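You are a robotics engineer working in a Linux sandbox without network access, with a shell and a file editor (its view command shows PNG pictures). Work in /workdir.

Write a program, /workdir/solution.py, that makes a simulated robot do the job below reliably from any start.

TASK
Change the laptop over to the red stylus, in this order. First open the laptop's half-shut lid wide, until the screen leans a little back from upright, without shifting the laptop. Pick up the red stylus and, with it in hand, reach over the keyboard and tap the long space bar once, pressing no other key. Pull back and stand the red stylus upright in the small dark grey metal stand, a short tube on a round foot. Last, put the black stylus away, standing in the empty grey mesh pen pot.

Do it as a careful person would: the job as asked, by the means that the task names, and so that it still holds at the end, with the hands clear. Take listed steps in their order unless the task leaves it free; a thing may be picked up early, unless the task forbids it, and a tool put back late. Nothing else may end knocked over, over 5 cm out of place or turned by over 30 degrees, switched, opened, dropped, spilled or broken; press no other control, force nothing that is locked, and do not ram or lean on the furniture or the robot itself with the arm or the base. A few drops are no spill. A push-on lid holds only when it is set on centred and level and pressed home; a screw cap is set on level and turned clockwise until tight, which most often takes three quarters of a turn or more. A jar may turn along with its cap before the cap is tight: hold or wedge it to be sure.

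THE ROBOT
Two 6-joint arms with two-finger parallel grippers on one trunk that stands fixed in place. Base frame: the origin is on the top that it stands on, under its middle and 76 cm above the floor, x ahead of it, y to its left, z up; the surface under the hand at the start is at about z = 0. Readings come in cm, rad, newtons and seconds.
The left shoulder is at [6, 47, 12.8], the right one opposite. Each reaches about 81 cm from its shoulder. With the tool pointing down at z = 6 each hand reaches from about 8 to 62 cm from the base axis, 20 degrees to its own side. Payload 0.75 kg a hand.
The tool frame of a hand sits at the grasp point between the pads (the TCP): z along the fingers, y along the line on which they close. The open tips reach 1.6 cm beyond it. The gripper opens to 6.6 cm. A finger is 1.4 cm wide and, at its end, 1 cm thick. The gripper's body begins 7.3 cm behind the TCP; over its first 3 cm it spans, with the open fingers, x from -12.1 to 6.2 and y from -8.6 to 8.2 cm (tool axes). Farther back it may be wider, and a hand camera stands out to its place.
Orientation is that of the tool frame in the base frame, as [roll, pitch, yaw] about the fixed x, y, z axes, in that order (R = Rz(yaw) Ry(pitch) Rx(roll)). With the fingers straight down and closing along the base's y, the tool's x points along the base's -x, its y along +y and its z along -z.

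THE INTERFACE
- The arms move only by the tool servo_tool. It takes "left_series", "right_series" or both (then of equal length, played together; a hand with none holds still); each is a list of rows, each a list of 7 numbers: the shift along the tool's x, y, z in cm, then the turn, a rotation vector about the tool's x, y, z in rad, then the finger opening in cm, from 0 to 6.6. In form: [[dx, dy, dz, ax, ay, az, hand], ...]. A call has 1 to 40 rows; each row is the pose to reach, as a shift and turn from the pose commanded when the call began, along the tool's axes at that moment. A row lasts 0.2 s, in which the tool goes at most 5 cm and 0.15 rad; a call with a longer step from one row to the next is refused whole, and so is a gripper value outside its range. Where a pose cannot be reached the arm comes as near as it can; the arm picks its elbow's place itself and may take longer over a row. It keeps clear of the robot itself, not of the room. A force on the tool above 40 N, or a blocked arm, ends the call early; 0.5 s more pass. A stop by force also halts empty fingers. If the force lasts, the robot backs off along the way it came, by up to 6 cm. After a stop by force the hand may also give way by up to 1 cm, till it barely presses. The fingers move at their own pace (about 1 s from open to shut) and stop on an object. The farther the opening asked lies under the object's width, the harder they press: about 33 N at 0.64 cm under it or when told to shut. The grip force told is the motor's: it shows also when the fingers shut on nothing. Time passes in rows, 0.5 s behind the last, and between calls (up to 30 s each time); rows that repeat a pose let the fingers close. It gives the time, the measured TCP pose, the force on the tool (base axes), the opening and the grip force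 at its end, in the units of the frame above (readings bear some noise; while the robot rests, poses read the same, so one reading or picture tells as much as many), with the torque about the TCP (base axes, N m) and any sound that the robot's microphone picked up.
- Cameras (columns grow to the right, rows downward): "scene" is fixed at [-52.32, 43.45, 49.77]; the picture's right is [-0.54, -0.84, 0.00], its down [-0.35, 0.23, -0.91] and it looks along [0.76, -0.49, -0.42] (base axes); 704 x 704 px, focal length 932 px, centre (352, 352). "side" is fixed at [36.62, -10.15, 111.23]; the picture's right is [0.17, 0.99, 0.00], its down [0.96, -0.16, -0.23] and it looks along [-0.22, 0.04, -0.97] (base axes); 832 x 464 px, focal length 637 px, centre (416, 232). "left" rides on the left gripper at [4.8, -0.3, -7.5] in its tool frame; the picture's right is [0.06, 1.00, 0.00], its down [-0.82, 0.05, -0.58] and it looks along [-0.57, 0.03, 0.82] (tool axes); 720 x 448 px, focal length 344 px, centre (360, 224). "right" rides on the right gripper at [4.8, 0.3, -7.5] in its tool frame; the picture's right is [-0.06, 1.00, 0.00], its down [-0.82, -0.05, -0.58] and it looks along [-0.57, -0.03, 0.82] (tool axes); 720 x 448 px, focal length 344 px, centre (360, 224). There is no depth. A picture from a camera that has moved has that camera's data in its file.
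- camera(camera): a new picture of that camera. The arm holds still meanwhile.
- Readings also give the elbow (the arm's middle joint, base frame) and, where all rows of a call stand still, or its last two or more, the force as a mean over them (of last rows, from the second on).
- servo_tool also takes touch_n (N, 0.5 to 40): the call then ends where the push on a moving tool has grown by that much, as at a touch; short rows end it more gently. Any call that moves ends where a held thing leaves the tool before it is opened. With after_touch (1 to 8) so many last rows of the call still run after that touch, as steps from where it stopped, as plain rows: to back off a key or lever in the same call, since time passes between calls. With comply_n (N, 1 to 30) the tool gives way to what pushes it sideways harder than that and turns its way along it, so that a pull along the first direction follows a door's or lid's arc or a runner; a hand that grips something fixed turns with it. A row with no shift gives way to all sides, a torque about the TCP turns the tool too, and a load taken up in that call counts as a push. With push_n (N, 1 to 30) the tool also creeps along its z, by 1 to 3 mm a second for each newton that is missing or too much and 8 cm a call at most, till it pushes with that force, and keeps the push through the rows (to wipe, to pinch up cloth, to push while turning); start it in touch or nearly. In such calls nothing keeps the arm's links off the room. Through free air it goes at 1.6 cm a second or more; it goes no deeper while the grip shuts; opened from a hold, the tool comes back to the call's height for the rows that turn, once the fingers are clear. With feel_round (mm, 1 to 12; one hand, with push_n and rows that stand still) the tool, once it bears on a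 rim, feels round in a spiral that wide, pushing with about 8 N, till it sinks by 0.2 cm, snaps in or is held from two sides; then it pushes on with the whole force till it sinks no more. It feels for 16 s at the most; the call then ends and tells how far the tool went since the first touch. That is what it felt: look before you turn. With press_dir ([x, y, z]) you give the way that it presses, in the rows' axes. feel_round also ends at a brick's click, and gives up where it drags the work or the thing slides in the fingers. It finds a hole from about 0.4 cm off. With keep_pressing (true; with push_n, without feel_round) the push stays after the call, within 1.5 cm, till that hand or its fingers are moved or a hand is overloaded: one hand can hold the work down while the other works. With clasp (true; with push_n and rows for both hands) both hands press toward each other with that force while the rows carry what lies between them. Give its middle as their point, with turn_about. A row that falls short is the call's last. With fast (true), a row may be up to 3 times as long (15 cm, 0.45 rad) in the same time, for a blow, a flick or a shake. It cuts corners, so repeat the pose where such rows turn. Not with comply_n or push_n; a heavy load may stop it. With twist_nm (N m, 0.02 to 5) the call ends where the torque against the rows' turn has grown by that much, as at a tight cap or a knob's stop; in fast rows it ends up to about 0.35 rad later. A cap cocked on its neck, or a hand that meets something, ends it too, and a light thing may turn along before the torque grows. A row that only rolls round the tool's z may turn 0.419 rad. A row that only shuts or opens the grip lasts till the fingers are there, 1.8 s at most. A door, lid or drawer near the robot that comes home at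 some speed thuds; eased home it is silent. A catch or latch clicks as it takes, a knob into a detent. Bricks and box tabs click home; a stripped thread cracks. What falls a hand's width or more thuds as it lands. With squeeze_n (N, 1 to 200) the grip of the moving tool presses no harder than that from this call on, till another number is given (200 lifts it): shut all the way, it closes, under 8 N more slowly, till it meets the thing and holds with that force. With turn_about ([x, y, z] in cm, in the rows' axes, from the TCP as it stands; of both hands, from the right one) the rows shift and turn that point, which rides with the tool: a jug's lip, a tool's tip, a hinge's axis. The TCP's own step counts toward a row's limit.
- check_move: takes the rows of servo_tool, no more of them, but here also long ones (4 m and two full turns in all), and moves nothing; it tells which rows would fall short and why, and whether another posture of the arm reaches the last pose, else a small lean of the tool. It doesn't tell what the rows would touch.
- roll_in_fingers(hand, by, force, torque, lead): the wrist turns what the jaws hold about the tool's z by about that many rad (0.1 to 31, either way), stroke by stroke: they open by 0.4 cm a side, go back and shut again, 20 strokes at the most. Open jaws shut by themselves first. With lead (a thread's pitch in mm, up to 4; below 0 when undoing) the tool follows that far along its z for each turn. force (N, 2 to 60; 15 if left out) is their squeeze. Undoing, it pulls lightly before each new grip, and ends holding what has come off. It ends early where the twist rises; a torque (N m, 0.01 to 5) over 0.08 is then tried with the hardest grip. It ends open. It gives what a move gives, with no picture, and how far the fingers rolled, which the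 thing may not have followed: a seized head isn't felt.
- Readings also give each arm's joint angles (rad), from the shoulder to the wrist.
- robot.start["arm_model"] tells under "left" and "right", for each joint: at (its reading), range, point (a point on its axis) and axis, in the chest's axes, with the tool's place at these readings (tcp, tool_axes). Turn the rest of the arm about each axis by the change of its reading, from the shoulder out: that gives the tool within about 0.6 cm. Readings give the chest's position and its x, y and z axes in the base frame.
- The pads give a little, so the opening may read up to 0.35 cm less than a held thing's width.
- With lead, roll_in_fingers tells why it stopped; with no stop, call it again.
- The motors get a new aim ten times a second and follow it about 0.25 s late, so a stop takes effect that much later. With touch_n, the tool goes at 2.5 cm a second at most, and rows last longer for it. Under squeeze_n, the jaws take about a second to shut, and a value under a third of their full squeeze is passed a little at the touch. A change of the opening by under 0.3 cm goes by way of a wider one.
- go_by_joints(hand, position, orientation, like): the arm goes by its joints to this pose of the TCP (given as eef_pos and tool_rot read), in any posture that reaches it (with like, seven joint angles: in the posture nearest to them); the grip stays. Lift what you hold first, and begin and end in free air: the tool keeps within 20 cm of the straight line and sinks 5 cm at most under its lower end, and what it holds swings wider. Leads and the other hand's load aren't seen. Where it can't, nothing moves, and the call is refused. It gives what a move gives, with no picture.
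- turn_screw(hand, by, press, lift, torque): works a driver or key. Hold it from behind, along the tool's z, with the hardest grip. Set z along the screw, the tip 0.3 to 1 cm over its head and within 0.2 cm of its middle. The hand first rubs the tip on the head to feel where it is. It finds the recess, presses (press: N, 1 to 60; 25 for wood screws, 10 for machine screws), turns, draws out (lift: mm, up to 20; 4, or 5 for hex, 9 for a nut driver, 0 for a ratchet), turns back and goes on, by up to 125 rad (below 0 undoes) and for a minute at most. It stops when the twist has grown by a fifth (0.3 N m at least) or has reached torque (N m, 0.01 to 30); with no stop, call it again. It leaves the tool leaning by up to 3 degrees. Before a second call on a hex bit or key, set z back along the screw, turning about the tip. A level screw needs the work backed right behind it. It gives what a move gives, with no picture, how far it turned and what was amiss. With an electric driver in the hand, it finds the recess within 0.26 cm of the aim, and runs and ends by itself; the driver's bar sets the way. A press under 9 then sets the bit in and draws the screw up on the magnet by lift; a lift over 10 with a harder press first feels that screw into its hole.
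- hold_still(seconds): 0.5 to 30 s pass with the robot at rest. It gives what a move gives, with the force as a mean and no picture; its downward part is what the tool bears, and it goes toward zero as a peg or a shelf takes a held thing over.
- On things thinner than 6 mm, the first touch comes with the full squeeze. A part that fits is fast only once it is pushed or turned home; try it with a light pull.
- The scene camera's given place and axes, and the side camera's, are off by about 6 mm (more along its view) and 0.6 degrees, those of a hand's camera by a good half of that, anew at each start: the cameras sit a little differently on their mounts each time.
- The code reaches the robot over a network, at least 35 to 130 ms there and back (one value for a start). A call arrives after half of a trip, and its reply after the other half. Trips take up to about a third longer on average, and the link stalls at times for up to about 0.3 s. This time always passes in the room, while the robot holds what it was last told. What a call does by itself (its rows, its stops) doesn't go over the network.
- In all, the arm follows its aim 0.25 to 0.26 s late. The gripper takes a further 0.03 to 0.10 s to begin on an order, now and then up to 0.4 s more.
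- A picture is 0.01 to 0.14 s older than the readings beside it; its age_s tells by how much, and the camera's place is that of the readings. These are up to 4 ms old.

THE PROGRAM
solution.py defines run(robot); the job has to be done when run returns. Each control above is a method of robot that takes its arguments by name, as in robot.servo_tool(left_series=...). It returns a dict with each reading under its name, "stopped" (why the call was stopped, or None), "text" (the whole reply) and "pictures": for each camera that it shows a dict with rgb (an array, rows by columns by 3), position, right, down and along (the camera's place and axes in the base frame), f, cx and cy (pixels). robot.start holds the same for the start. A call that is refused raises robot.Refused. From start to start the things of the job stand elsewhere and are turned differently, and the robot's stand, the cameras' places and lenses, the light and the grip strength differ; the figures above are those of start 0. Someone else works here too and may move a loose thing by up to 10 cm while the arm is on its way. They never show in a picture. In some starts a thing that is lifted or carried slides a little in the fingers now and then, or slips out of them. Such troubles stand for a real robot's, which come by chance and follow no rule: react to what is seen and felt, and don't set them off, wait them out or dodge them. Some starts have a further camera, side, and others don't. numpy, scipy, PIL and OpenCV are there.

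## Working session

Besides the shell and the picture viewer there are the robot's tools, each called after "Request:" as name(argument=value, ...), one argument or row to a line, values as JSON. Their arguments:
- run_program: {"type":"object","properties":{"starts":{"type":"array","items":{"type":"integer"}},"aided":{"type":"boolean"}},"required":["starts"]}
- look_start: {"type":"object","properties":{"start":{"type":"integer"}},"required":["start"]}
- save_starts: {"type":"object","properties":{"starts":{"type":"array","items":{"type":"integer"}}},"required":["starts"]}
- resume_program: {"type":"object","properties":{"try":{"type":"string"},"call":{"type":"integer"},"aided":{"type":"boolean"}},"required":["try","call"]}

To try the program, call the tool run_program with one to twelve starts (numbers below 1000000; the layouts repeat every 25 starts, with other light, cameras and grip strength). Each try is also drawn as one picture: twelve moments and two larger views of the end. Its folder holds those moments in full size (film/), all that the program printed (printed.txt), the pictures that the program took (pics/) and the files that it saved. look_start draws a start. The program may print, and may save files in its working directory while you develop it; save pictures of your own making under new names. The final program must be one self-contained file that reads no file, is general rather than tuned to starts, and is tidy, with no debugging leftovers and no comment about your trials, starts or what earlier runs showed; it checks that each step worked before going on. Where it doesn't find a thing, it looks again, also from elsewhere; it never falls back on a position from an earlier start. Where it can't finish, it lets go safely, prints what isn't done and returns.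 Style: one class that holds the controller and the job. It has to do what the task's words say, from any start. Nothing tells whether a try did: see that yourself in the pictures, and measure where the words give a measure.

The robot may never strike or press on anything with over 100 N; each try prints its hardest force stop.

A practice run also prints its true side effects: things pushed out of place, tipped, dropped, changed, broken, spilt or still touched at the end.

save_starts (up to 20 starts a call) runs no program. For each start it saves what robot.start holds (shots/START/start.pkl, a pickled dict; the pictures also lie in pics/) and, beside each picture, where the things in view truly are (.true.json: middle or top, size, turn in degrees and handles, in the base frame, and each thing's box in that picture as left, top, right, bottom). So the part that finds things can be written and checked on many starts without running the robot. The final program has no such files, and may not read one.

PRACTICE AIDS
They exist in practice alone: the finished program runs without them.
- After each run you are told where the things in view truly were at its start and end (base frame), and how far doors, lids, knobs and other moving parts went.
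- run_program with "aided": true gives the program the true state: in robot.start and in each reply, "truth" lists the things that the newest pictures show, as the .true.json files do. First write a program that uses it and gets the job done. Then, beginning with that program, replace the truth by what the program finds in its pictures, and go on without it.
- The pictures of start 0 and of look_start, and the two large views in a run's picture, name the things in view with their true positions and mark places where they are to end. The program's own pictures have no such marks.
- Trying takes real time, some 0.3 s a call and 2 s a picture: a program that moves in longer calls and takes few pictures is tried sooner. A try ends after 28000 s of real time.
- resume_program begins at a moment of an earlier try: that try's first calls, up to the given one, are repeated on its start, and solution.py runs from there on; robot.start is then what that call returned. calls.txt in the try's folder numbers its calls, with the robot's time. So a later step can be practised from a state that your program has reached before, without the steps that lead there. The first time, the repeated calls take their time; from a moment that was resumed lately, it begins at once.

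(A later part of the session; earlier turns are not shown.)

```bash
cd /workdir && ls && wc -l src/*.py && cat src/00_head.py
```

```text
build.sh
dev
pics
runs
shots
solution.py
src
start0
  177 src/00_head.py
  271 src/10_kin.py
  168 src/20_cal.py
  313 src/30_things.py
  309 src/40_job.py
 1238 total
"""Change the laptop over to the red stylus.

The arms' readings are off by some degrees, so the program first calibrates both arms and their
hand cameras on the grain of the table. All things are then found in hand pictures by fitting
their shapes, and looked at again just before they are touched. Lengths are in cm, angles in rad.
"""
import itertools

import cv2
import numpy as np
from scipy import ndimage
from scipy.spatial.transform import Rotation

HANDS = ("left", "right")
OTHER = {"left": "right", "right": "left"}
X, Y, Z = np.eye(3)

# The arm: upper arm (with its offset), forearm, wrist to TCP, and the posture to wait in.
ELBOW = np.array([5.955, 0.0, 30.0])
FOREARM, HAND = 30.0, 20.0
PARKED = np.array([0.0, -0.335, 1.585, 0.0, 1.9, 0.0])
# Where each joint rests against its aim after its angle has grown and after it has shrunk; more per cm of reach.
SLACK = np.array([[-2.5, -10, 0, -4, -4, -4], [3, 5, 15, 3, 4, 3]]) / 1000
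SLACK_PER_REACH = np.array([[0, 0.33, 0, 0, 0, 0], [0, 0.85, 0, 0, 0, 0]]) / 1000
WIDE, AJAR, LOOSE = 6.6, 3.2, 2.0
HEADINGS = np.radians(np.arange(0, 360, 10))

# The things. A stylus from its tip: end of the cone, start of the clip, start of the cap, length; its radius.
CONE, CLIP, CAP, STYLUS, BARREL = 1.45, 7.95, 8.7, 12.2, 0.46
STAND_FOOT, STAND_TUBE, STAND_HOLE, STAND_HEIGHT, STAND_FLOOR = 2.4, 1.0, 0.65, 5.0, 0.8
POT_RADIUS, POT_HEIGHT, POT_FLOOR = 4.0, 9.8, 0.4
# The laptop in its own frame: origin under the middle of its base, x toward the hinge.
DECK = np.array([11.4, 16.25, 1.0])
HINGE, LID, LID_FACE = np.array([11.05, 0.0, 0.9]), 22.5, 0.15
KEYBOARD, SPACE_BAR = np.array([[-1.3, -13.85], [9.75, 13.85]]), np.array([-0.33, 2.33, 1.15])
# The contrast along its outline from which a thing counts as found.
CLEAR_ENOUGH = {"laptop": 0.15, "lid": 0.05, "held": 0.15, "stowed": 0.2,
                "red": 0.4, "black": 0.4, "stand": 0.27, "pot": 0.35}
WORDS = {"laptop": "laptop", "red": "red stylus", "black": "black stylus", "stand": "stand", "pot": "pen pot"}
# The angle to which the lid is pushed, and from which it counts as wide open.
OPEN, OPEN_ENOUGH = np.radians([104, 100])
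# Ways to take a lying stylus: the fingers' tilt (degrees), how far behind its tip, and whether it points backward.
GRASPS = ([(tilt, 6.8, False) for tilt in (30, 35, 25, 40, 20, 5, -15)] + [(tilt, 6.8, True) for tilt in (20, 0, -25)]
          + [(35, 11.4, False), (50, 11.4, False), (-30, 11.4, True)])

# The gripper in its tool frame. Balls are (x, y, z, radius); a finger's y counts from its pad.
FINGER_END = np.array([[0.82, 0.0, 1.6], [-0.19, 0.0, 1.6]])
PAD = np.array([0.5, 0.0, 1.3])
FINGER_HULL = np.array([[0.82, 0, 1.6], [-0.19, 0, 1.6], [0.82, 0.2, 1.6], [-0.19, 0.2, 1.6], [2.5, 0.35, -5],
                        [-3.8, 1.1, -5], [2.45, 3.3, -5], [1.8, 1.8, -2.5], [2.0, 0.4, -6.3], [0, 4.5, -6.3]])
FINGER_BALLS = np.array([[0.3, 0.2, 1.1, 0.55], [0.25, 0.3, 0.2, 0.85], [0.6, 0.5, -1.2, 0.9], [-0.4, 0.5, -1.2, 0.9],
                         [1.0, 0.8, -3.0, 1.1], [-0.9, 0.8, -3.0, 1.1], [1.8, 1.2, -5.2, 1.4], [-1.7, 1.2, -5.2, 1.4]])
BODY_BALLS = np.array([[x, y, -9.0, 2.1] for x in (-1.5, 1.3) for y in np.linspace(-6.8, 6.8, 7)]
                      + [[x, y, z, 2.2] for x, z in ((-9.9, -10.6), (-10.3, -12.0), (-7.6, -11.8)) for y in (-1.2, 1.2)]
                      + [[-4.5, 0, -12.0, 2.0], [3.5, 0, -8.4, 0.9], [5.1, 0, -8.3, 1.3],
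                         [-0.5, 0, -13.0, 3.6], [0, 0, -16.5, 4.0], [0, 0, -20.0, 4.0]])

# The robot's fixed parts as upright or leaning rods: (one end, other end, radius).
POLE = [((0, 0, 0), (0, 0, 3.0), 5.8), ((0, 0, 3.0), (-1.0, 0, 8.0), 4.5), ((-1.0, 0, 8.0), (-22.0, 0, 55.0), 2.4)]
ARM_FOOT = [(11.0, 1.5), (7.0, 8.5), (5.0, 17.0)]

# The part of the table that is searched (x and y ranges), and how tall other things on it may be.
AREA = np.array([[-8.0, 68.0], [-60.0, 56.0]])
CLUTTER_HEIGHT = 16

# Survey poses of the left hand, mirrored for the right: TCP, heading and tilt (degrees).
SURVEY = [((24, 27, 31), 0, -14), ((18, 28, 24), 40, -15), ((30, 20, 28), -40, 20), ((24, 8, 26), -70, 5),
          ((24, 24, 33), -90, -15), ((38, 24, 28), -130, -15), ((24, 20, 30), -165, -10),
          ((22, 15, 23), -165, -55), ((27, 2, 23), 100, -55)]


def turn(axis, angle):
    """Rotation matrices about a unit axis; the angle may be an array."""
    k = np.cross(np.eye(3), axis)
    angle = np.asarray(angle, float)[..., None, None]
    return np.eye(3) + np.sin(angle) * k + (1 - np.cos(angle)) * (k @ k)


def frame(rot=np.eye(3), pos=(0, 0, 0)):
    """4 x 4 poses from rotations and positions."""
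    rot, pos = np.asarray(rot, float), np.asarray(pos, float)
    pose = np.zeros(np.broadcast_shapes(rot.shape[:-2], pos.shape[:-1]) + (4, 4))
    pose[..., :3, :3], pose[..., :3, 3], pose[..., 3, 3] = rot, pos, 1
    return pose


def carry(pose, points):
    """Points (n, 3) taken out of the frame of each pose."""
    return points @ np.swapaxes(pose[..., :3, :3], -1, -2) + pose[..., None, :3, 3]


def shifted(pose, shift):
    return frame(pose[..., :3, :3], pose[..., :3, 3] + shift)


def tool_pose(pos, heading, tilt):
    """Fingers down, then swung by tilt toward the heading, to which the tool's -x side points."""
    return frame(turn(Z, heading) @ turn(Y, np.pi - tilt), pos)


def lying(place, height=0.0):
    """Poses on the table from x, y and, if there is one, a heading."""
    place = np.asarray(place, float)
    heading = place[..., 2] if place.shape[-1] > 2 else 0.0
    return frame(turn(Z, heading), place[..., :1] * X + place[..., 1:2] * Y + height * Z)


def lid_pose(laptop, angle):
    """Frame of the lid: origin on the hinge, x up along the screen, z out of the lid's back."""
    return lying(laptop) @ frame(turn(Y, angle) @ turn(Z, np.pi), HINGE)


def stylus_pose(tip, heading, dip):
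    """Frame of a stylus: origin at its tip, x the way it points, which is dip below the heading."""
    return frame(turn(Z, heading) @ turn(Y, dip), tip)


def lying_stylus(place):
    return lying(place, BARREL) @ frame(pos=STYLUS / 2 * X)


def grasp(tilt, behind, backward):
    """Pose in the tool of a lying stylus that is taken with the fingertips on the table."""
    rot = turn(Z, np.pi * backward) @ turn(Y, np.pi - np.radians(tilt))
    lowest = (FINGER_END @ rot.T).min(0)
    return np.linalg.inv(frame(rot, [-behind - lowest[0], 0, -BARREL - lowest[2]]))


def choices(*values):
    """All combinations of the values, one array for each."""
    return np.array(list(itertools.product(*values)), float).T


def unit(v):
    return v / np.maximum(np.linalg.norm(v, axis=-1, keepdims=True), 1e-9)


def rod_distance(points, a, b):
    a, b = np.asarray(a, float), np.asarray(b, float)
    along = np.clip((points - a) @ (b - a) / ((b - a) @ (b - a)), 0, 1)
    return np.linalg.norm(points - a - along[..., None] * (b - a), axis=-1)


def box_distance(points, pose, low, high):
    local = (points - pose[:3, 3]) @ pose[:3, :3]
    out = np.maximum(low - local, local - high)
    return np.linalg.norm(np.maximum(out, 0), axis=-1) + np.minimum(out.max(-1), 0)


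def can_distance(points, middle, radius, height):
    out = np.stack([np.linalg.norm(points[..., :2] - middle[:2], axis=-1) - radius, points[..., 2] - height], -1)
    return np.linalg.norm(np.maximum(out, 0), axis=-1) + np.minimum(out.max(-1), 0)


class StylusJob:
    """The controller of both arms and the job. A step that can't be done raises RuntimeError."""

    def __init__(self, robot):
        self.robot = robot
        self.random = np.random.default_rng(0)
        model = robot.start["arm_model"]
        chest = np.array(robot.start["chest position"])
        self.shoulder = {h: chest + model[h]["point"][1] for h in HANDS}
        self.sense = {h: np.sign(model[h]["axis"][0][2]) for h in HANDS}
        self.limits = {h: np.delete(model[h]["range"], 2, 0).T for h in HANDS}
        # Per arm: 6 joint offsets, tilt (2) and shift (3) of its foot, turn (3) and shift (3) of its camera.
        self.errors = {h: np.zeros(17) for h in HANDS}
        self.more_slack = {h: np.zeros((2, 6)) for h in HANDS}
        self.mount, self.views, self.matches = {}, [], []
        self.opening = {h: WIDE for h in HANDS}
        self.held = {h: None for h in HANDS}
        self.state, self.joints = {}, {}
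        self.note(robot.start)
        self.aim = dict(self.joints)
        self.place, self.stowed, self.clutter = {}, {}, None
        self.lid = self.carried = self.missing = self.way_out = None
        self.tapped, self.mishaps = False, 0
```

```bash
cd /workdir && cat src/10_kin.py
```

```text
    # ------------------------------------------------------------------ kinematics

    def foot(self, hand, errors):
        return frame(turn(X, errors[6]) @ turn(Y, errors[7]), self.shoulder[hand] + errors[8:11])

    def chain(self, hand, q, errors=None):
        """Elbow, wrist and tool pose at joint readings q: truly, or as read if errors are zero."""
        errors = self.errors[hand] if errors is None else errors
        q, sense, foot = np.moveaxis(q + errors[:6], -1, 0), self.sense[hand], self.foot(hand, errors)
        rot = foot[:3, :3] @ turn(Z, sense * q[0]) @ turn(Y, q[1])
        elbow = foot[:3, 3] + rot @ ELBOW
        rot = rot @ turn(Y, q[2]) @ turn(Z, sense * q[3])
        wrist = elbow + FOREARM * rot[..., 2]
        rot = rot @ turn(Y, q[4]) @ turn(Z, sense * q[5])
        return elbow, wrist, frame(rot, wrist + HAND * rot[..., 2])

    def tool(self, hand):
        return self.chain(hand, self.joints[hand])[2]

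    def read_pose(self, hand, q):
        return self.chain(hand, q, np.zeros(17))[2]

    def solve_arm(self, hand, poses, errors=None):
        """Joint readings for tool poses, with the elbow up and the wrist bent down; NaN where out of reach."""
        errors = self.errors[hand] if errors is None else errors
        local = np.linalg.inv(self.foot(hand, errors)) @ poses
        wrist = local[..., :3, 3] - HAND * local[..., :3, 2]
        upper, lean = np.linalg.norm(ELBOW), np.arctan2(ELBOW[0], ELBOW[2])
        cosine = ((wrist ** 2).sum(-1) - upper ** 2 - FOREARM ** 2) / (2 * upper * FOREARM)
        bend = np.arccos(np.where(abs(cosine) < 1, cosine, np.nan))
        waist = np.arctan2(wrist[..., 1], wrist[..., 0])
        lift = (np.arctan2(np.hypot(wrist[..., 0], wrist[..., 1]), wrist[..., 2])
                - np.arctan2(FOREARM * np.sin(bend), upper + FOREARM * np.cos(bend)))
        rest = turn(Y, -lift - bend) @ turn(Z, -waist) @ local[..., :3, :3]
        sense = self.sense[hand]
        return np.stack([sense * waist, lift - lean, bend + lean, sense * np.arctan2(rest[..., 1, 2], rest[..., 0, 2]),
                         np.arccos(np.clip(rest[..., 2, 2], -1, 1)),
                         sense * np.arctan2(rest[..., 2, 1], -rest[..., 2, 0])], -1) - errors[:6]

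    def refined(self, hand, q, pose):
        """Joint readings made less noisy by the tool pose that was read with them."""
        better = self.solve_arm(hand, pose, np.zeros(17))
        return better if abs(better - q).max() < 0.05 else q

    def joint_room(self, hand, q):
        """How far the joints stay from their ends, and elbow and wrist from being stretched out."""
        low, high = self.limits[hand]
        rooms = [np.minimum(q - low, high - q).min(-1), (q[..., 2] - 0.45) / 2, q[..., 4] - 0.15]
        return np.nan_to_num(np.min(rooms, 0), nan=-1.0)

    # ------------------------------------------------------------------ clearance

    def balls(self, hand, q, opening, held):
        """Balls that cover the arm at postures q: centres (..., n, 3), radii and the name of each one's part."""
        elbow, wrist, tool = self.chain(hand, q)
        fingers = np.vstack([(FINGER_BALLS + [0, opening / 2, 0, 0]) * [1, side, 1, 1] for side in (1, -1)])
        parts = {"body": BODY_BALLS, "finger": fingers}
        if held is not None:
            parts["load"] = np.c_[carry(held, np.outer(np.linspace(0.4, STYLUS - 0.4, 12), -X)), np.full(12, 0.5)]
        local = np.vstack(list(parts.values()))
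        steps = np.linspace(0, 1, 7)[:, None]
        fore = elbow[..., None, :] + steps[:-1] * (wrist - elbow)[..., None, :]
        upper = self.shoulder[hand] + steps[2:-1] * (elbow - self.shoulder[hand])[..., None, :]
        names = [name for name, part in parts.items() for _ in part] + ["fore"] * 6 + ["upper"] * 4
        radii = np.r_[local[:, 3], 5.5, 4.0, 3.2, 3.2, 4.0, 4.0, 3.5, 3.5, 3.5, 4.5]
        return np.concatenate([carry(tool, local[:, :3]), fore, upper], -2), radii, np.array(names)

    def clearance(self, hand, q, opening, held, touching=(), alone=False):
        """Least gap between the arm and all else at postures q. Fingers and load may meet what is in touching."""
        centres, radii, part = self.balls(hand, q, opening, held)
        gaps = {"table": centres[..., 2], **self.thing_distances(centres)}
        working = np.isin(part, ("finger", "load"))
        gap = np.min([np.where(working & (name in touching), np.inf, g) for name, g in gaps.items()], 0)
        gap = np.where(part == "upper", gap, np.minimum(gap, self.fixed_distance(centres)))
        gap = (gap - radii).min(-1)
        head = (part == "body") & (np.arange(len(part)) < len(BODY_BALLS) - 3) | working
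        pairs = [(head, centres[..., -10:, :], radii[-10:] - 0.5)]
        if not alone:
            others, sizes, _ = self.balls(OTHER[hand], self.joints[OTHER[hand]], WIDE, None)
            pairs.append((np.ones(len(part), bool), others, sizes + 1.0))
        for mine, others, sizes in pairs:
            apart = np.linalg.norm(centres[..., mine, None, :] - others[..., None, :, :], axis=-1)
            gap = np.minimum(gap, (apart - radii[mine, None] - sizes).min((-1, -2)))
        return gap

    def rate(self, hand, paths, opening, held=None, touching=(), margin=0.4):
        """For paths of tool poses (n, k, 4, 4): how safely the arm can follow each, from 0 to 1; -inf where it can't.

        Fingers and load may meet what is in touching. The last pose leads back out into free air.
        """
        q = self.solve_arm(hand, paths)
        steady = abs(np.diff(q, axis=-2)).max((-1, -2)) < 0.7
        rating = np.where(steady, np.minimum((self.joint_room(hand, q).min(-1) - 0.05) / 0.2, 1), -1.0)
        able = rating > 0
        if able.any():
            gap = self.clearance(hand, q[able, :-1], opening, held, touching, alone=True).min(-1)
            rating[able] = np.minimum(rating[able], (gap - margin) / 1.6)
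        return np.where(rating > 0, np.sqrt(abs(rating)), -np.inf)

    # ------------------------------------------------------------------ motion

    def note(self, reply):
        """Keeps the readings of a reply."""
        self.state.update({"heard": "", **reply})
        for hand in HANDS:
            pose = frame(Rotation.from_euler("xyz", reply[hand + "_tool_rot"]).as_matrix(), reply[hand + "_eef_pos"])
            self.joints[hand] = self.refined(hand, np.delete(reply[hand + "_joint angles"], 2), pose)

    def moved(self, hand, reply, aim):
        """Takes in the reply to a move and tells whether it ran to its end. Raises if a stylus was lost on the way."""
        self.note(reply)
        if reply["stopped"] and self.carried:
            self.note(self.robot.hold_still(seconds=0.5))
        self.aim[hand] = self.joints[hand] if reply["stopped"] else aim
        for holder in HANDS:
            if self.held[holder] is not None and self.opening[holder] == 0 and self.state[holder + "_width"] < 0.4:
                self.missing = self.carried
                self.unload(holder)
                raise RuntimeError(f"the {WORDS[self.missing]} slipped out of the fingers")
        return not reply["stopped"]

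    def unload(self, hand):
        """The held stylus counts as lying on the table under the hand from now on."""
        middle = self.tool(hand) @ self.held[hand] @ frame(pos=-STYLUS / 2 * X)
        self.place[self.carried] = np.r_[middle[:2, 3], np.arctan2(-middle[0, 1], middle[1, 1])]
        self.held[hand] = self.carried = None

    def slack(self, hand, q):
        reach = np.linalg.norm((self.chain(hand, q)[1] - self.shoulder[hand])[:2])
        return SLACK + reach * SLACK_PER_REACH + self.more_slack[hand]

    def learn_slack(self, hand, way):
        """Learns from where the joints have come to rest, each after moving the given way."""
        q = self.joints[hand]
        self.more_slack[hand] += 0.25 * np.clip(q - self.aim[hand] - self.slack(hand, q), -0.008, 0.008) * [way > 0, way < 0]

    def routes(self, hand, goal):
        """Lists of postures between which the arm can go by its joints, clear of everything."""
        start, opening, held = self.joints[hand], self.opening[hand], self.held[hand]
        ends = self.clearance(hand, np.array([start, goal]), opening, held)

        def clear(a, b):
            q = np.linspace(a, b, int(abs(b - a)[:3].max() / 0.03 + abs(b - a)[3:].max() / 0.1) + 2)
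            needed = np.full(len(q), 2.5)
            for end, gap in zip((start, goal), ends):
                needed = np.minimum(needed, gap - 0.3 + 3 * np.maximum(abs(q - end).max(-1) - 0.1, 0))
            return (self.clearance(hand, q, opening, held) > needed).all()

        def raised(q):
            lifted = [self.solve_arm(hand, shifted(self.chain(hand, q)[2], up * Z)) for up in (7, 14)]
            return [q] + [p for p in lifted if self.joint_room(hand, p) > 0.03 and abs(p - q).max() < 1]

        direct = [[start, a, b, goal] for a in raised(start) for b in raised(goal)]
        ways = list(direct)
        for spread in np.linspace(0.15, 0.8, 200):
            _, a, b, _ = direct[self.random.integers(len(direct))]
            via = a + self.random.uniform(0.2, 0.8) * (b - a) + self.random.normal(0, spread, 6) * [0.7, 0.7, 0.7, 1, 1, 1]
            via[1] -= spread / 2
            if self.joint_room(hand, via) > 0.05:
                ways.append([start, a, via, b, goal])
        for way in ways:
            legs = [(a, b) for a, b in zip(way, way[1:]) if a is not b]
            if all(clear(a, b) for a, b in legs):
                yield [q for a, b in legs for q in np.linspace(a, b, int(abs(b - a).max() / 1.3) + 2)[1:]]

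    def travel(self, hand, goal):
        """Goes through free air to a posture; tells whether there was a way."""
        for refusals in range(4):
            route = next(itertools.islice(self.routes(hand, goal), refusals, None), None)
            if route is None:
                break
            try:
                for q in route:
                    change = q - self.joints[hand]
                    aim = q - np.where(change > 0, *self.slack(hand, q))
                    pose = self.read_pose(hand, aim)
                    reply = self.robot.go_by_joints(
                        hand=hand, position=pose[:3, 3].tolist(), like=np.insert(aim, 2, 0).tolist(),
                        orientation=Rotation.from_matrix(pose[:3, :3]).as_euler("xyz").tolist())
                    if not self.moved(hand, reply, aim):
                        raise RuntimeError(f"the {hand} arm was stopped on its way")
                    self.learn_slack(hand, change * (abs(change) > 0.03))
                return True
            except self.robot.Refused:
                continue
        return False

    def park(self, hand):
        if abs(self.joints[hand] - PARKED).max() > 0.1 and not self.travel(hand, PARKED):
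            raise RuntimeError(f"the {hand} arm found no way to make room")

    def rows(self, hand, aims):
        """Joint aims as the argument of servo_tool or check_move."""
        steps = np.linalg.inv(self.read_pose(hand, self.aim[hand])) @ self.read_pose(hand, aims)
        turns = Rotation.from_matrix(steps[:, :3, :3]).as_rotvec()
        return {hand + "_series": np.c_[steps[:, :3, 3], turns, np.full(len(aims), self.opening[hand])].tolist()}

    def approach(self, plans):
        """Of plans (worth, hand, path, ...), goes to the first pose of the best that the controller allows; gives that plan.

        After mishaps chance has a say, so that the next try differs.
        """
        worth = np.array([plan[0] for plan in plans]) + self.random.normal(0, 0.1 * self.mishaps, len(plans))
        for index in np.argsort(-worth)[:min(np.isfinite(worth).sum(), 20)]:
            hand, path = plans[index][1:3]
            self.park(OTHER[hand])
            postures = self.solve_arm(hand, path)
            checks = (self.robot.check_move(**self.rows(hand, q[None]))["text"] for q in postures[::len(path) // 6 + 1])
            if not any("no clear posture" in text for text in checks) and self.travel(hand, postures[0]):
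                return plans[index]
        return None

    def play(self, hand, aims):
        """Plays joint aims as rows of servo_tool, with more between those that lie too far apart."""
        aims = np.vstack([self.aim[hand], aims])
        poses = self.read_pose(hand, aims)
        steps = np.linalg.inv(poses[:-1]) @ poses[1:]
        sizes = np.maximum(np.linalg.norm(steps[:, :3, 3], axis=1) / 4, Rotation.from_matrix(steps[:, :3, :3]).magnitude() / 0.12)
        aims = np.vstack([np.linspace(a, b, int(size) + 2)[1:] for a, b, size in zip(aims, aims[1:], sizes)])
        return all(self.moved(hand, self.robot.servo_tool(**self.rows(hand, block)), block[-1])
                   for block in np.array_split(aims, len(aims) // 40 + 1))

    def glide(self, hand, *poses, step=1.5, free=True):
        """Moves the tool along straight lines through poses, step cm a row, leading each joint by its slack.

        Tells whether it ran to its end. A free move meets nothing, so the slack is learnt from it.
        """
        last, between = self.tool(hand), []
        for pose, length in zip(poses, np.broadcast_to(step, len(poses))):
            swing = Rotation.from_matrix(pose[:3, :3] @ last[:3, :3].T).as_rotvec()
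            shift = pose[:3, 3] - last[:3, 3]
            count = int(max(np.linalg.norm(shift) / length, np.linalg.norm(swing) / 0.08)) + 1
            shares = np.arange(1, count + 1)[:, None] / count
            between.extend(frame(Rotation.from_rotvec(shares * swing).as_matrix() @ last[:3, :3], last[:3, 3] + shares * shift))
            last = pose
        path = np.vstack([self.joints[hand], self.solve_arm(hand, np.array(between))])
        if not abs(np.diff(path, axis=0)).max() < 0.6:
            raise RuntimeError(f"the {hand} arm can't reach there")
        lag, way, mark, aims = path[0] - self.aim[hand], np.zeros(6), path[0], []
        for previous, q in zip(path, path[1:]):
            before, moving = way, abs(q - mark) > 0.0015
            way, mark = np.where(moving, np.sign(q - mark), way), np.where(moving, q, mark)
            rising, falling = self.slack(hand, q)
            new = np.where(way > 0, rising, np.where(way < 0, falling, lag))
            if (abs(new - lag) * (way != before)).max() > 0.01:
                aims.append(previous - new)
            lag = new
            aims.append(q - lag)
        done = self.play(hand, np.array(aims))
        if free and done:
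            self.learn_slack(hand, way)
        return done

    def miss(self, hand, pose, point=(0, 0, 0)):
        """From where a point of the tool is to where it would be with the tool at pose."""
        return (pose - self.tool(hand))[:3] @ np.r_[point, 1]

    def settle(self, hand, pose, point, within):
        """Brings the tool to a pose until a point of it is that near to its place (x, y, z); tells if it nearly is."""
        for _ in range(5):
            if not self.glide(hand, pose, step=1.0):
                return False
            if (abs(self.miss(hand, pose, point)) < within).all():
                break
        return (abs(self.miss(hand, pose, point)) < np.add(within, 0.2)).all()

    def grip(self, hand, opening):
        if opening != self.opening[hand]:
            self.opening[hand] = opening
            self.play(hand, np.tile(self.aim[hand], (3, 1)))
```

```bash
cd /workdir && cat src/40_job.py
```

```text
    # ------------------------------------------------------------------ ways to do each step

    def lid_paths(self, first, last, heading, pitch, side):
        """Shut fingers go under the lid's top edge, push it along its arc from one angle to another and draw back."""
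        laptop = self.place["laptop"]
        rot = tool_pose(np.zeros(3), laptop[2] + heading, np.pi / 2 - pitch)[..., :3, :3]
        poses = []
        for angle in np.r_[first - 0.09, np.linspace(first - 0.03, last, 13)]:
            lid = lid_pose(laptop, angle)
            lead = (FINGER_END @ np.swapaxes(rot, -1, -2) @ lid[:3, 2]).max(-1) - rot @ FINGER_END.mean(0) @ lid[:3, 2]
            spot = carry(lid, (LID - 2.2) * X + np.outer(side, Y) + np.outer(LID_FACE - lead, Z))
            poses.append(frame(rot, spot - rot @ FINGER_END.mean(0)))
        back = -rot[..., 2]
        return np.stack([shifted(poses[0], 6 * back)] + poses + [shifted(poses[-1], 6 * back)], 1)

    @staticmethod
    def table_paths(places, held):
        """From where the hand's camera shows a place, down to where the held stylus lies there, and up again."""
        tool = lying_stylus(places) @ np.linalg.inv(held)
        tool = shifted(tool, np.maximum(-carry(tool, FINGER_END)[..., 2].min(-1), 0)[..., None] * Z)
        eye = shifted(tool, 8 * Z - 13.5 * tool[..., :3, 2] * [1, 1, 0])
        return np.stack([eye, shifted(tool, 3 * Z), tool, shifted(tool, 7 * Z)], -3)

    @staticmethod
    def upright_paths(tip, over, heading, dip, side, held):
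        """From where the hand's camera shows the goal beside the stylus, to a height over it, down and back out."""
        tool = stylus_pose(tip, heading, dip) @ np.linalg.inv(held)
        above = shifted(tool, (over - tip[..., 2:]) * Z)
        eye = shifted(above, (turn(Z, heading) @ (12 * X + 6 * side[:, None] * Y)[..., None])[..., 0] + 3 * Z)
        return np.stack([eye, shifted(above, 2 * Z), above, tool, shifted(tool, -7 * tool[..., :3, 2])], -3)

    def tap_ways(self, held):
        """Paths for a held stylus, how each is liked, and what stylus and fingers may touch; the two below likewise."""
        heading, dip = choices(HEADINGS, np.radians([90, 80, 70]))
        bar = carry(lying(self.place["laptop"]), SPACE_BAR[None])
        paths = self.upright_paths(bar, bar[0, 2] + 1.5, heading, dip, 0 * dip, held)
        return paths, -0.8 * abs(dip - np.radians(80)), ("laptop", "table")

    def stand_ways(self, held):
        heading, side, depth = choices(HEADINGS, [-1, 1], [1.2, 2.0, 2.8])
        tip = np.r_[self.place["stand"], 0] + np.outer(depth, Z)
        paths = self.upright_paths(tip, STAND_HEIGHT + 1, heading, np.full_like(depth, np.pi / 2), side, held)
        return paths, -0.15 * depth, ("stand", "table")

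    def pot_ways(self, held):
        heading, dip, ahead, depth = choices(HEADINGS[::2], np.radians([80, 70, 60]), [-1, 0, 1], [0.9, 1.7, 2.6, 3.6])
        tip = np.r_[self.place["pot"], 0] + (turn(Z, heading) @ X) * ahead[:, None] + np.outer(depth, Z)
        return self.upright_paths(tip, POT_HEIGHT + 1.5, heading, dip, 1 + 0 * dip, held), -0.3 * depth, ("table",)

    def way_worth(self, hand, ways, held, margin=0.4):
        """The worth of each of the ways to use a held stylus; none serves if its tip points away from the camera's view."""
        paths, liking, touching = ways(held)
        return liking + (self.rate(hand, paths, LOOSE, held, touching, margin) if held[0, 0] < 0 else -np.inf)

    def grasp_worth(self, name, places, uses):
        """For each hand and grasp: its worth at each place of a stylus, higher for each use that it serves in turn."""
        for hand, (tilt, behind, backward) in itertools.product(HANDS, GRASPS):
            held = grasp(tilt, behind, backward)
            worth = self.rate(hand, self.table_paths(places, held), AJAR, None, ("table", name))
            worth -= 0.01 * abs(tilt - 30) + 0.2 * backward + 8 * (behind > CLIP)
            for ways in uses if np.isfinite(worth).any() else ():
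                best = self.way_worth(hand, ways, held, margin=0.6).max()
                if best == -np.inf:
                    break
                worth += 3 + best
            yield worth, hand, held

    # ------------------------------------------------------------------ handling a stylus

    def withdraw(self):
        """Takes the hand back out of where it was working."""
        if self.way_out:
            (hand, pose), self.way_out = self.way_out, None
            self.glide(hand, pose)

    def still_there(self, name, views):
        """Finds a thing anew in fresh views; if it has left its place, draws back, finds it wherever it is and says no."""
        before = self.place[name]
        found = self.find(name, views, before)
        change = (lying(self.place[name]) - lying(before))[:3]
        if found and np.linalg.norm(change[:, 3]) < 2 and abs(change[:, :3]).max() < 0.2:
            return True
        self.withdraw()
        self.search(name)
        return False

    def pick(self, name, uses):
        """Takes up a stylus, unless it has been moved meanwhile."""
        place = self.place[name]
        plan = self.approach([(worth[0], hand, self.table_paths(place, held), held)
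                              for worth, hand, held in self.grasp_worth(name, place[None], uses)])
        if plan is None:
            raise RuntimeError(f"no hand can take the {WORDS[name]}")
        _, hand, _, held = plan
        self.grip(hand, WIDE)
        if not self.still_there(name, [self.look(hand)]):
            return
        _, above, _, up = self.table_paths(self.place[name], held)
        self.way_out, self.opening[hand] = (hand, up), AJAR
        self.glide(hand, above)
        if not self.still_there(name, [self.look(hand)]):
            return
        if not self.settle(hand, self.table_paths(self.place[name], held)[2], PAD, (0.3, 0.3, 0.1)):
            raise RuntimeError(f"the fingers didn't get down to the {WORDS[name]}")
        self.grip(hand, 0)
        if not 0.5 < self.state[hand + "_width"] < 1.6:
            self.grip(hand, AJAR)
            self.missing = name
            raise RuntimeError(f"the fingers missed the {WORDS[name]}")
        self.held[hand], self.carried = held, name
        del self.place[name]
        self.withdraw()
        self.measure_held(self.look(hand))

    def lay(self, hand, uses):
        """Lays the held stylus on a clear part of the table from which it can be taken for its uses."""
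        name, held = self.carried, self.held[hand]
        places = choices(np.arange(10, 35, 4), np.arange(-32, 33, 4), HEADINGS[::3]).T
        spine = carry(lying(places, BARREL), np.outer(np.linspace(-0.5, 0.5, 5), STYLUS * X))
        room = np.min([self.fixed_distance(spine), *self.thing_distances(spine).values()], (0, 2))
        places, room = places[room > 2.5], room[room > 2.5]
        worth = self.rate(hand, self.table_paths(places, held), AJAR, held, ("table",)) + 0.1 * np.minimum(room, 7)
        places, worth = places[worth > worth.max() - 0.6], worth[worth > worth.max() - 0.6]
        if len(places):
            worth += np.max([onward for onward, _, _ in self.grasp_worth(name, places, uses)], 0)
        plan = self.approach(list(zip(worth, itertools.repeat(hand), self.table_paths(places, held), places)))
        if plan is None:
            raise RuntimeError(f"there is no place to lay the {WORDS[name]}")
        self.measure_held(self.look(hand))
        _, above, down, up = self.table_paths(plan[3], self.held[hand])
        self.way_out = hand, up
        self.glide(hand, above)
        self.settle(hand, down, PAD, (1, 1, 0.15))
        self.grip(hand, AJAR)
        self.unload(hand)
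        self.withdraw()

    def take(self, name, *uses):
        """Gets a stylus into a hand that can do the first of the uses, by way of the table if need be."""
        for _ in range(10):
            hand = next((hand for hand in HANDS if self.held[hand] is not None), None)
            if hand is None:
                self.pick(name, uses)
            elif self.carried == name and self.way_worth(hand, uses[0], self.held[hand]).max() > -np.inf:
                return hand
            else:
                self.lay(hand, uses if self.carried == name else ())
        raise RuntimeError(f"the {WORDS[name]} can't be held in a way that serves")

    def line_up(self, hand, goal, ways):
        """Brings the held stylus over its goal, looking at both on the way; gives the last three poses of its path.

        Gives None if the goal has been moved or the path doesn't serve any more, and False if the stylus must be taken anew.
        """
        held = self.held[hand]
        plan = self.approach(list(zip(self.way_worth(hand, ways, held), itertools.repeat(hand), ways(held)[0], itertools.count())))
        if plan is None:
            return False
        views = []
        for within in (0.4, 0.4 if goal == "pot" else 0.12):
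            views.append(self.look(hand))
            if not self.measure_held(views[-1]):
                return False
            if not self.still_there(goal, views[-1:]):
                return None
            self.find(goal, views, self.place[goal])
            paths, _, touching = ways(self.held[hand])
            path = paths[plan[3]]
            if self.rate(hand, path[None, 1:], LOOSE, self.held[hand], touching, margin=0.1)[0] < 0:
                return None
            if not self.way_out:
                self.glide(hand, path[1])
            self.way_out = hand, path[1]
            if not self.settle(hand, path[2], self.held[hand][:3, 3], (within, within, 0.3)):
                return None
        return path[2:]

    def bring(self, name, goal, ways, *later):
        """Takes a stylus and lines it up over its goal. Gives the hand and its poses: over the goal, at it, and out."""
        for _ in range(5):
            hand = self.take(name, ways, *later)
            poses = self.line_up(hand, goal, ways)
            if isinstance(poses, np.ndarray):
                return hand, poses
            self.withdraw()
            if poses is False:
                self.lay(hand, (ways, *later))
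        raise RuntimeError(f"the {WORDS[name]} can't be brought to the {WORDS[goal]}")

    def stow(self, name, holder, ways):
        """Lowers a stylus into a holder, lets go of it and sees that it stands there."""
        hand, (above, down, out) = self.bring(name, holder, ways)
        tip = self.held[hand][:3, 3]
        for share in np.linspace(0, 1, 5)[1:]:
            pose = above + share * (down - above)
            if not self.glide(hand, pose, step=0.4, free=False) or self.miss(hand, pose, tip)[2] < -0.7:
                raise RuntimeError(f"the {WORDS[name]} didn't go into the {WORDS[holder]}")
        self.grip(hand, LOOSE if holder == "pot" else AJAR)
        self.unload(hand)
        self.stowed[name], self.way_out = holder, (hand, out)
        self.withdraw()
        self.grip(hand, WIDE)
        views = [self.look(hand)]
        for _ in range(3):
            if self.stands_in(name, holder, views[-1:]):
                return
            views += self.look_anew(np.r_[self.place[holder], 7], 24, views)
        del self.stowed[name]
        self.missing = name
        raise RuntimeError(f"the {WORDS[name]} isn't seen to stand in the {WORDS[holder]}")

    # ------------------------------------------------------------------ the steps

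    def find_things(self):
        views = self.survey()
        lacking = [WORDS[name] for name in WORDS if not self.find(name, views) and name not in self.place]
        if lacking or not self.measure_lid(views, "|shade|"):
            raise RuntimeError("the pictures don't show the " + " and the ".join(lacking or ["lid"]))
        self.map_clutter(views)

    def push_lid(self):
        """Pushes the lid up along its arc with shut fingers."""
        first, options = self.lid, choices(np.radians([0, -15, 15, -30, 30]), np.radians([8, 2]), [0, -4, 4])
        paths, liking = self.lid_paths(first, OPEN, *options), -0.1 * abs(options[0]) - 0.005 * abs(options[2])
        self.lid = OPEN
        plans = [plan for hand in HANDS
                 for plan in zip(self.rate(hand, paths, 0, None, ("lid",)) + liking, itertools.repeat(hand), paths)]
        self.lid = first
        plan = self.approach(plans)
        if plan is None:
            raise RuntimeError("no hand can reach the lid")
        _, hand, path = plan
        self.grip(hand, 0)
        self.look(hand)
        self.settle(hand, path[0], PAD, (0.3, 0.3, 0.3))
        for part, angle in zip(np.array_split(path[1:-1], 4), np.linspace(first, OPEN, 5)[1:]):
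            self.way_out = hand, shifted(part[-1], -6 * part[-1, :3, 2])
            if not self.glide(hand, *part, step=1.0, free=False):
                self.way_out = hand, shifted(self.tool(hand), -6 * part[-1, :3, 2])
                break
            self.lid = angle
        self.withdraw()

    def open_lid(self):
        """Opens the lid, then measures its angle from the side."""
        if self.lid < OPEN_ENOUGH:
            self.push_lid()
        hand = max(HANDS, key=lambda hand: abs(self.joints[hand] - PARKED).max())
        mirror, views = np.sign(self.shoulder[hand][1]), []
        side = lying(self.place["laptop"]) @ frame(pos=(HINGE[0] + 1, 12 * mirror, 8))
        for swing in (0.3, 0.7):
            wanted = side[:3, :3] @ unit(np.array([swing, -mirror, -0.9]))
            views += self.look_at(side[:3, 3], 30, lambda sights: 5 * sights @ wanted, [hand])
        if not self.measure_lid(views, "shade") or self.lid < OPEN_ENOUGH:
            raise RuntimeError("the lid isn't seen to be wide open")

    def tap_space_bar(self):
        """One short stroke down and up; a deeper one follows only if the key wasn't heard."""
        for depth in (0.65, 0.95, 1.25):
            if self.tapped:
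                break
            hand, (above, down, _) = self.bring("red", "laptop", self.tap_ways, self.stand_ways)
            try:
                self.glide(hand, shifted(down, -depth * Z), above, step=(0.45, 2.5), free=False)
            finally:
                self.tapped = "click" in str(self.state["heard"])
            self.withdraw()
        if not self.tapped:
            raise RuntimeError("the space bar wasn't heard")

    def recover(self):
        """Gets clear after a mishap and finds again what has gone astray."""
        self.withdraw()
        if self.missing:
            self.search(self.missing)

    def let_go(self):
        """Lays down what is still held and takes both hands out of the way."""
        self.missing = None
        for hand in HANDS:
            for action in (self.withdraw, lambda: self.held[hand] is None or self.lay(hand, ()), lambda: self.park(hand)):
                try:
                    action()
                except (RuntimeError, self.robot.Refused) as trouble:
                    print(f"While clearing up: {trouble}.")

    def run(self):
        steps = {"find the things": self.find_things,
                 "open the lid": self.open_lid,
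                 "tap the space bar": self.tap_space_bar,
                 "stand the red stylus in the stand": lambda: self.stow("red", "stand", self.stand_ways),
                 "put the black stylus in the pen pot": lambda: self.stow("black", "pot", self.pot_ways)}
        while steps and self.mishaps < 7:
            words, step = next(iter(steps.items()))
            try:
                self.recover()
                step()
                del steps[words]
                self.mishaps = 0
            except (RuntimeError, self.robot.Refused) as trouble:
                print(f"Trying to {words}: {trouble}.")
                self.mishaps += 1
        self.let_go()
        print("Not done: " + "; ".join(steps) + "." if steps else "All steps are done.")


def run(robot):
    StylusJob(robot).run()
```

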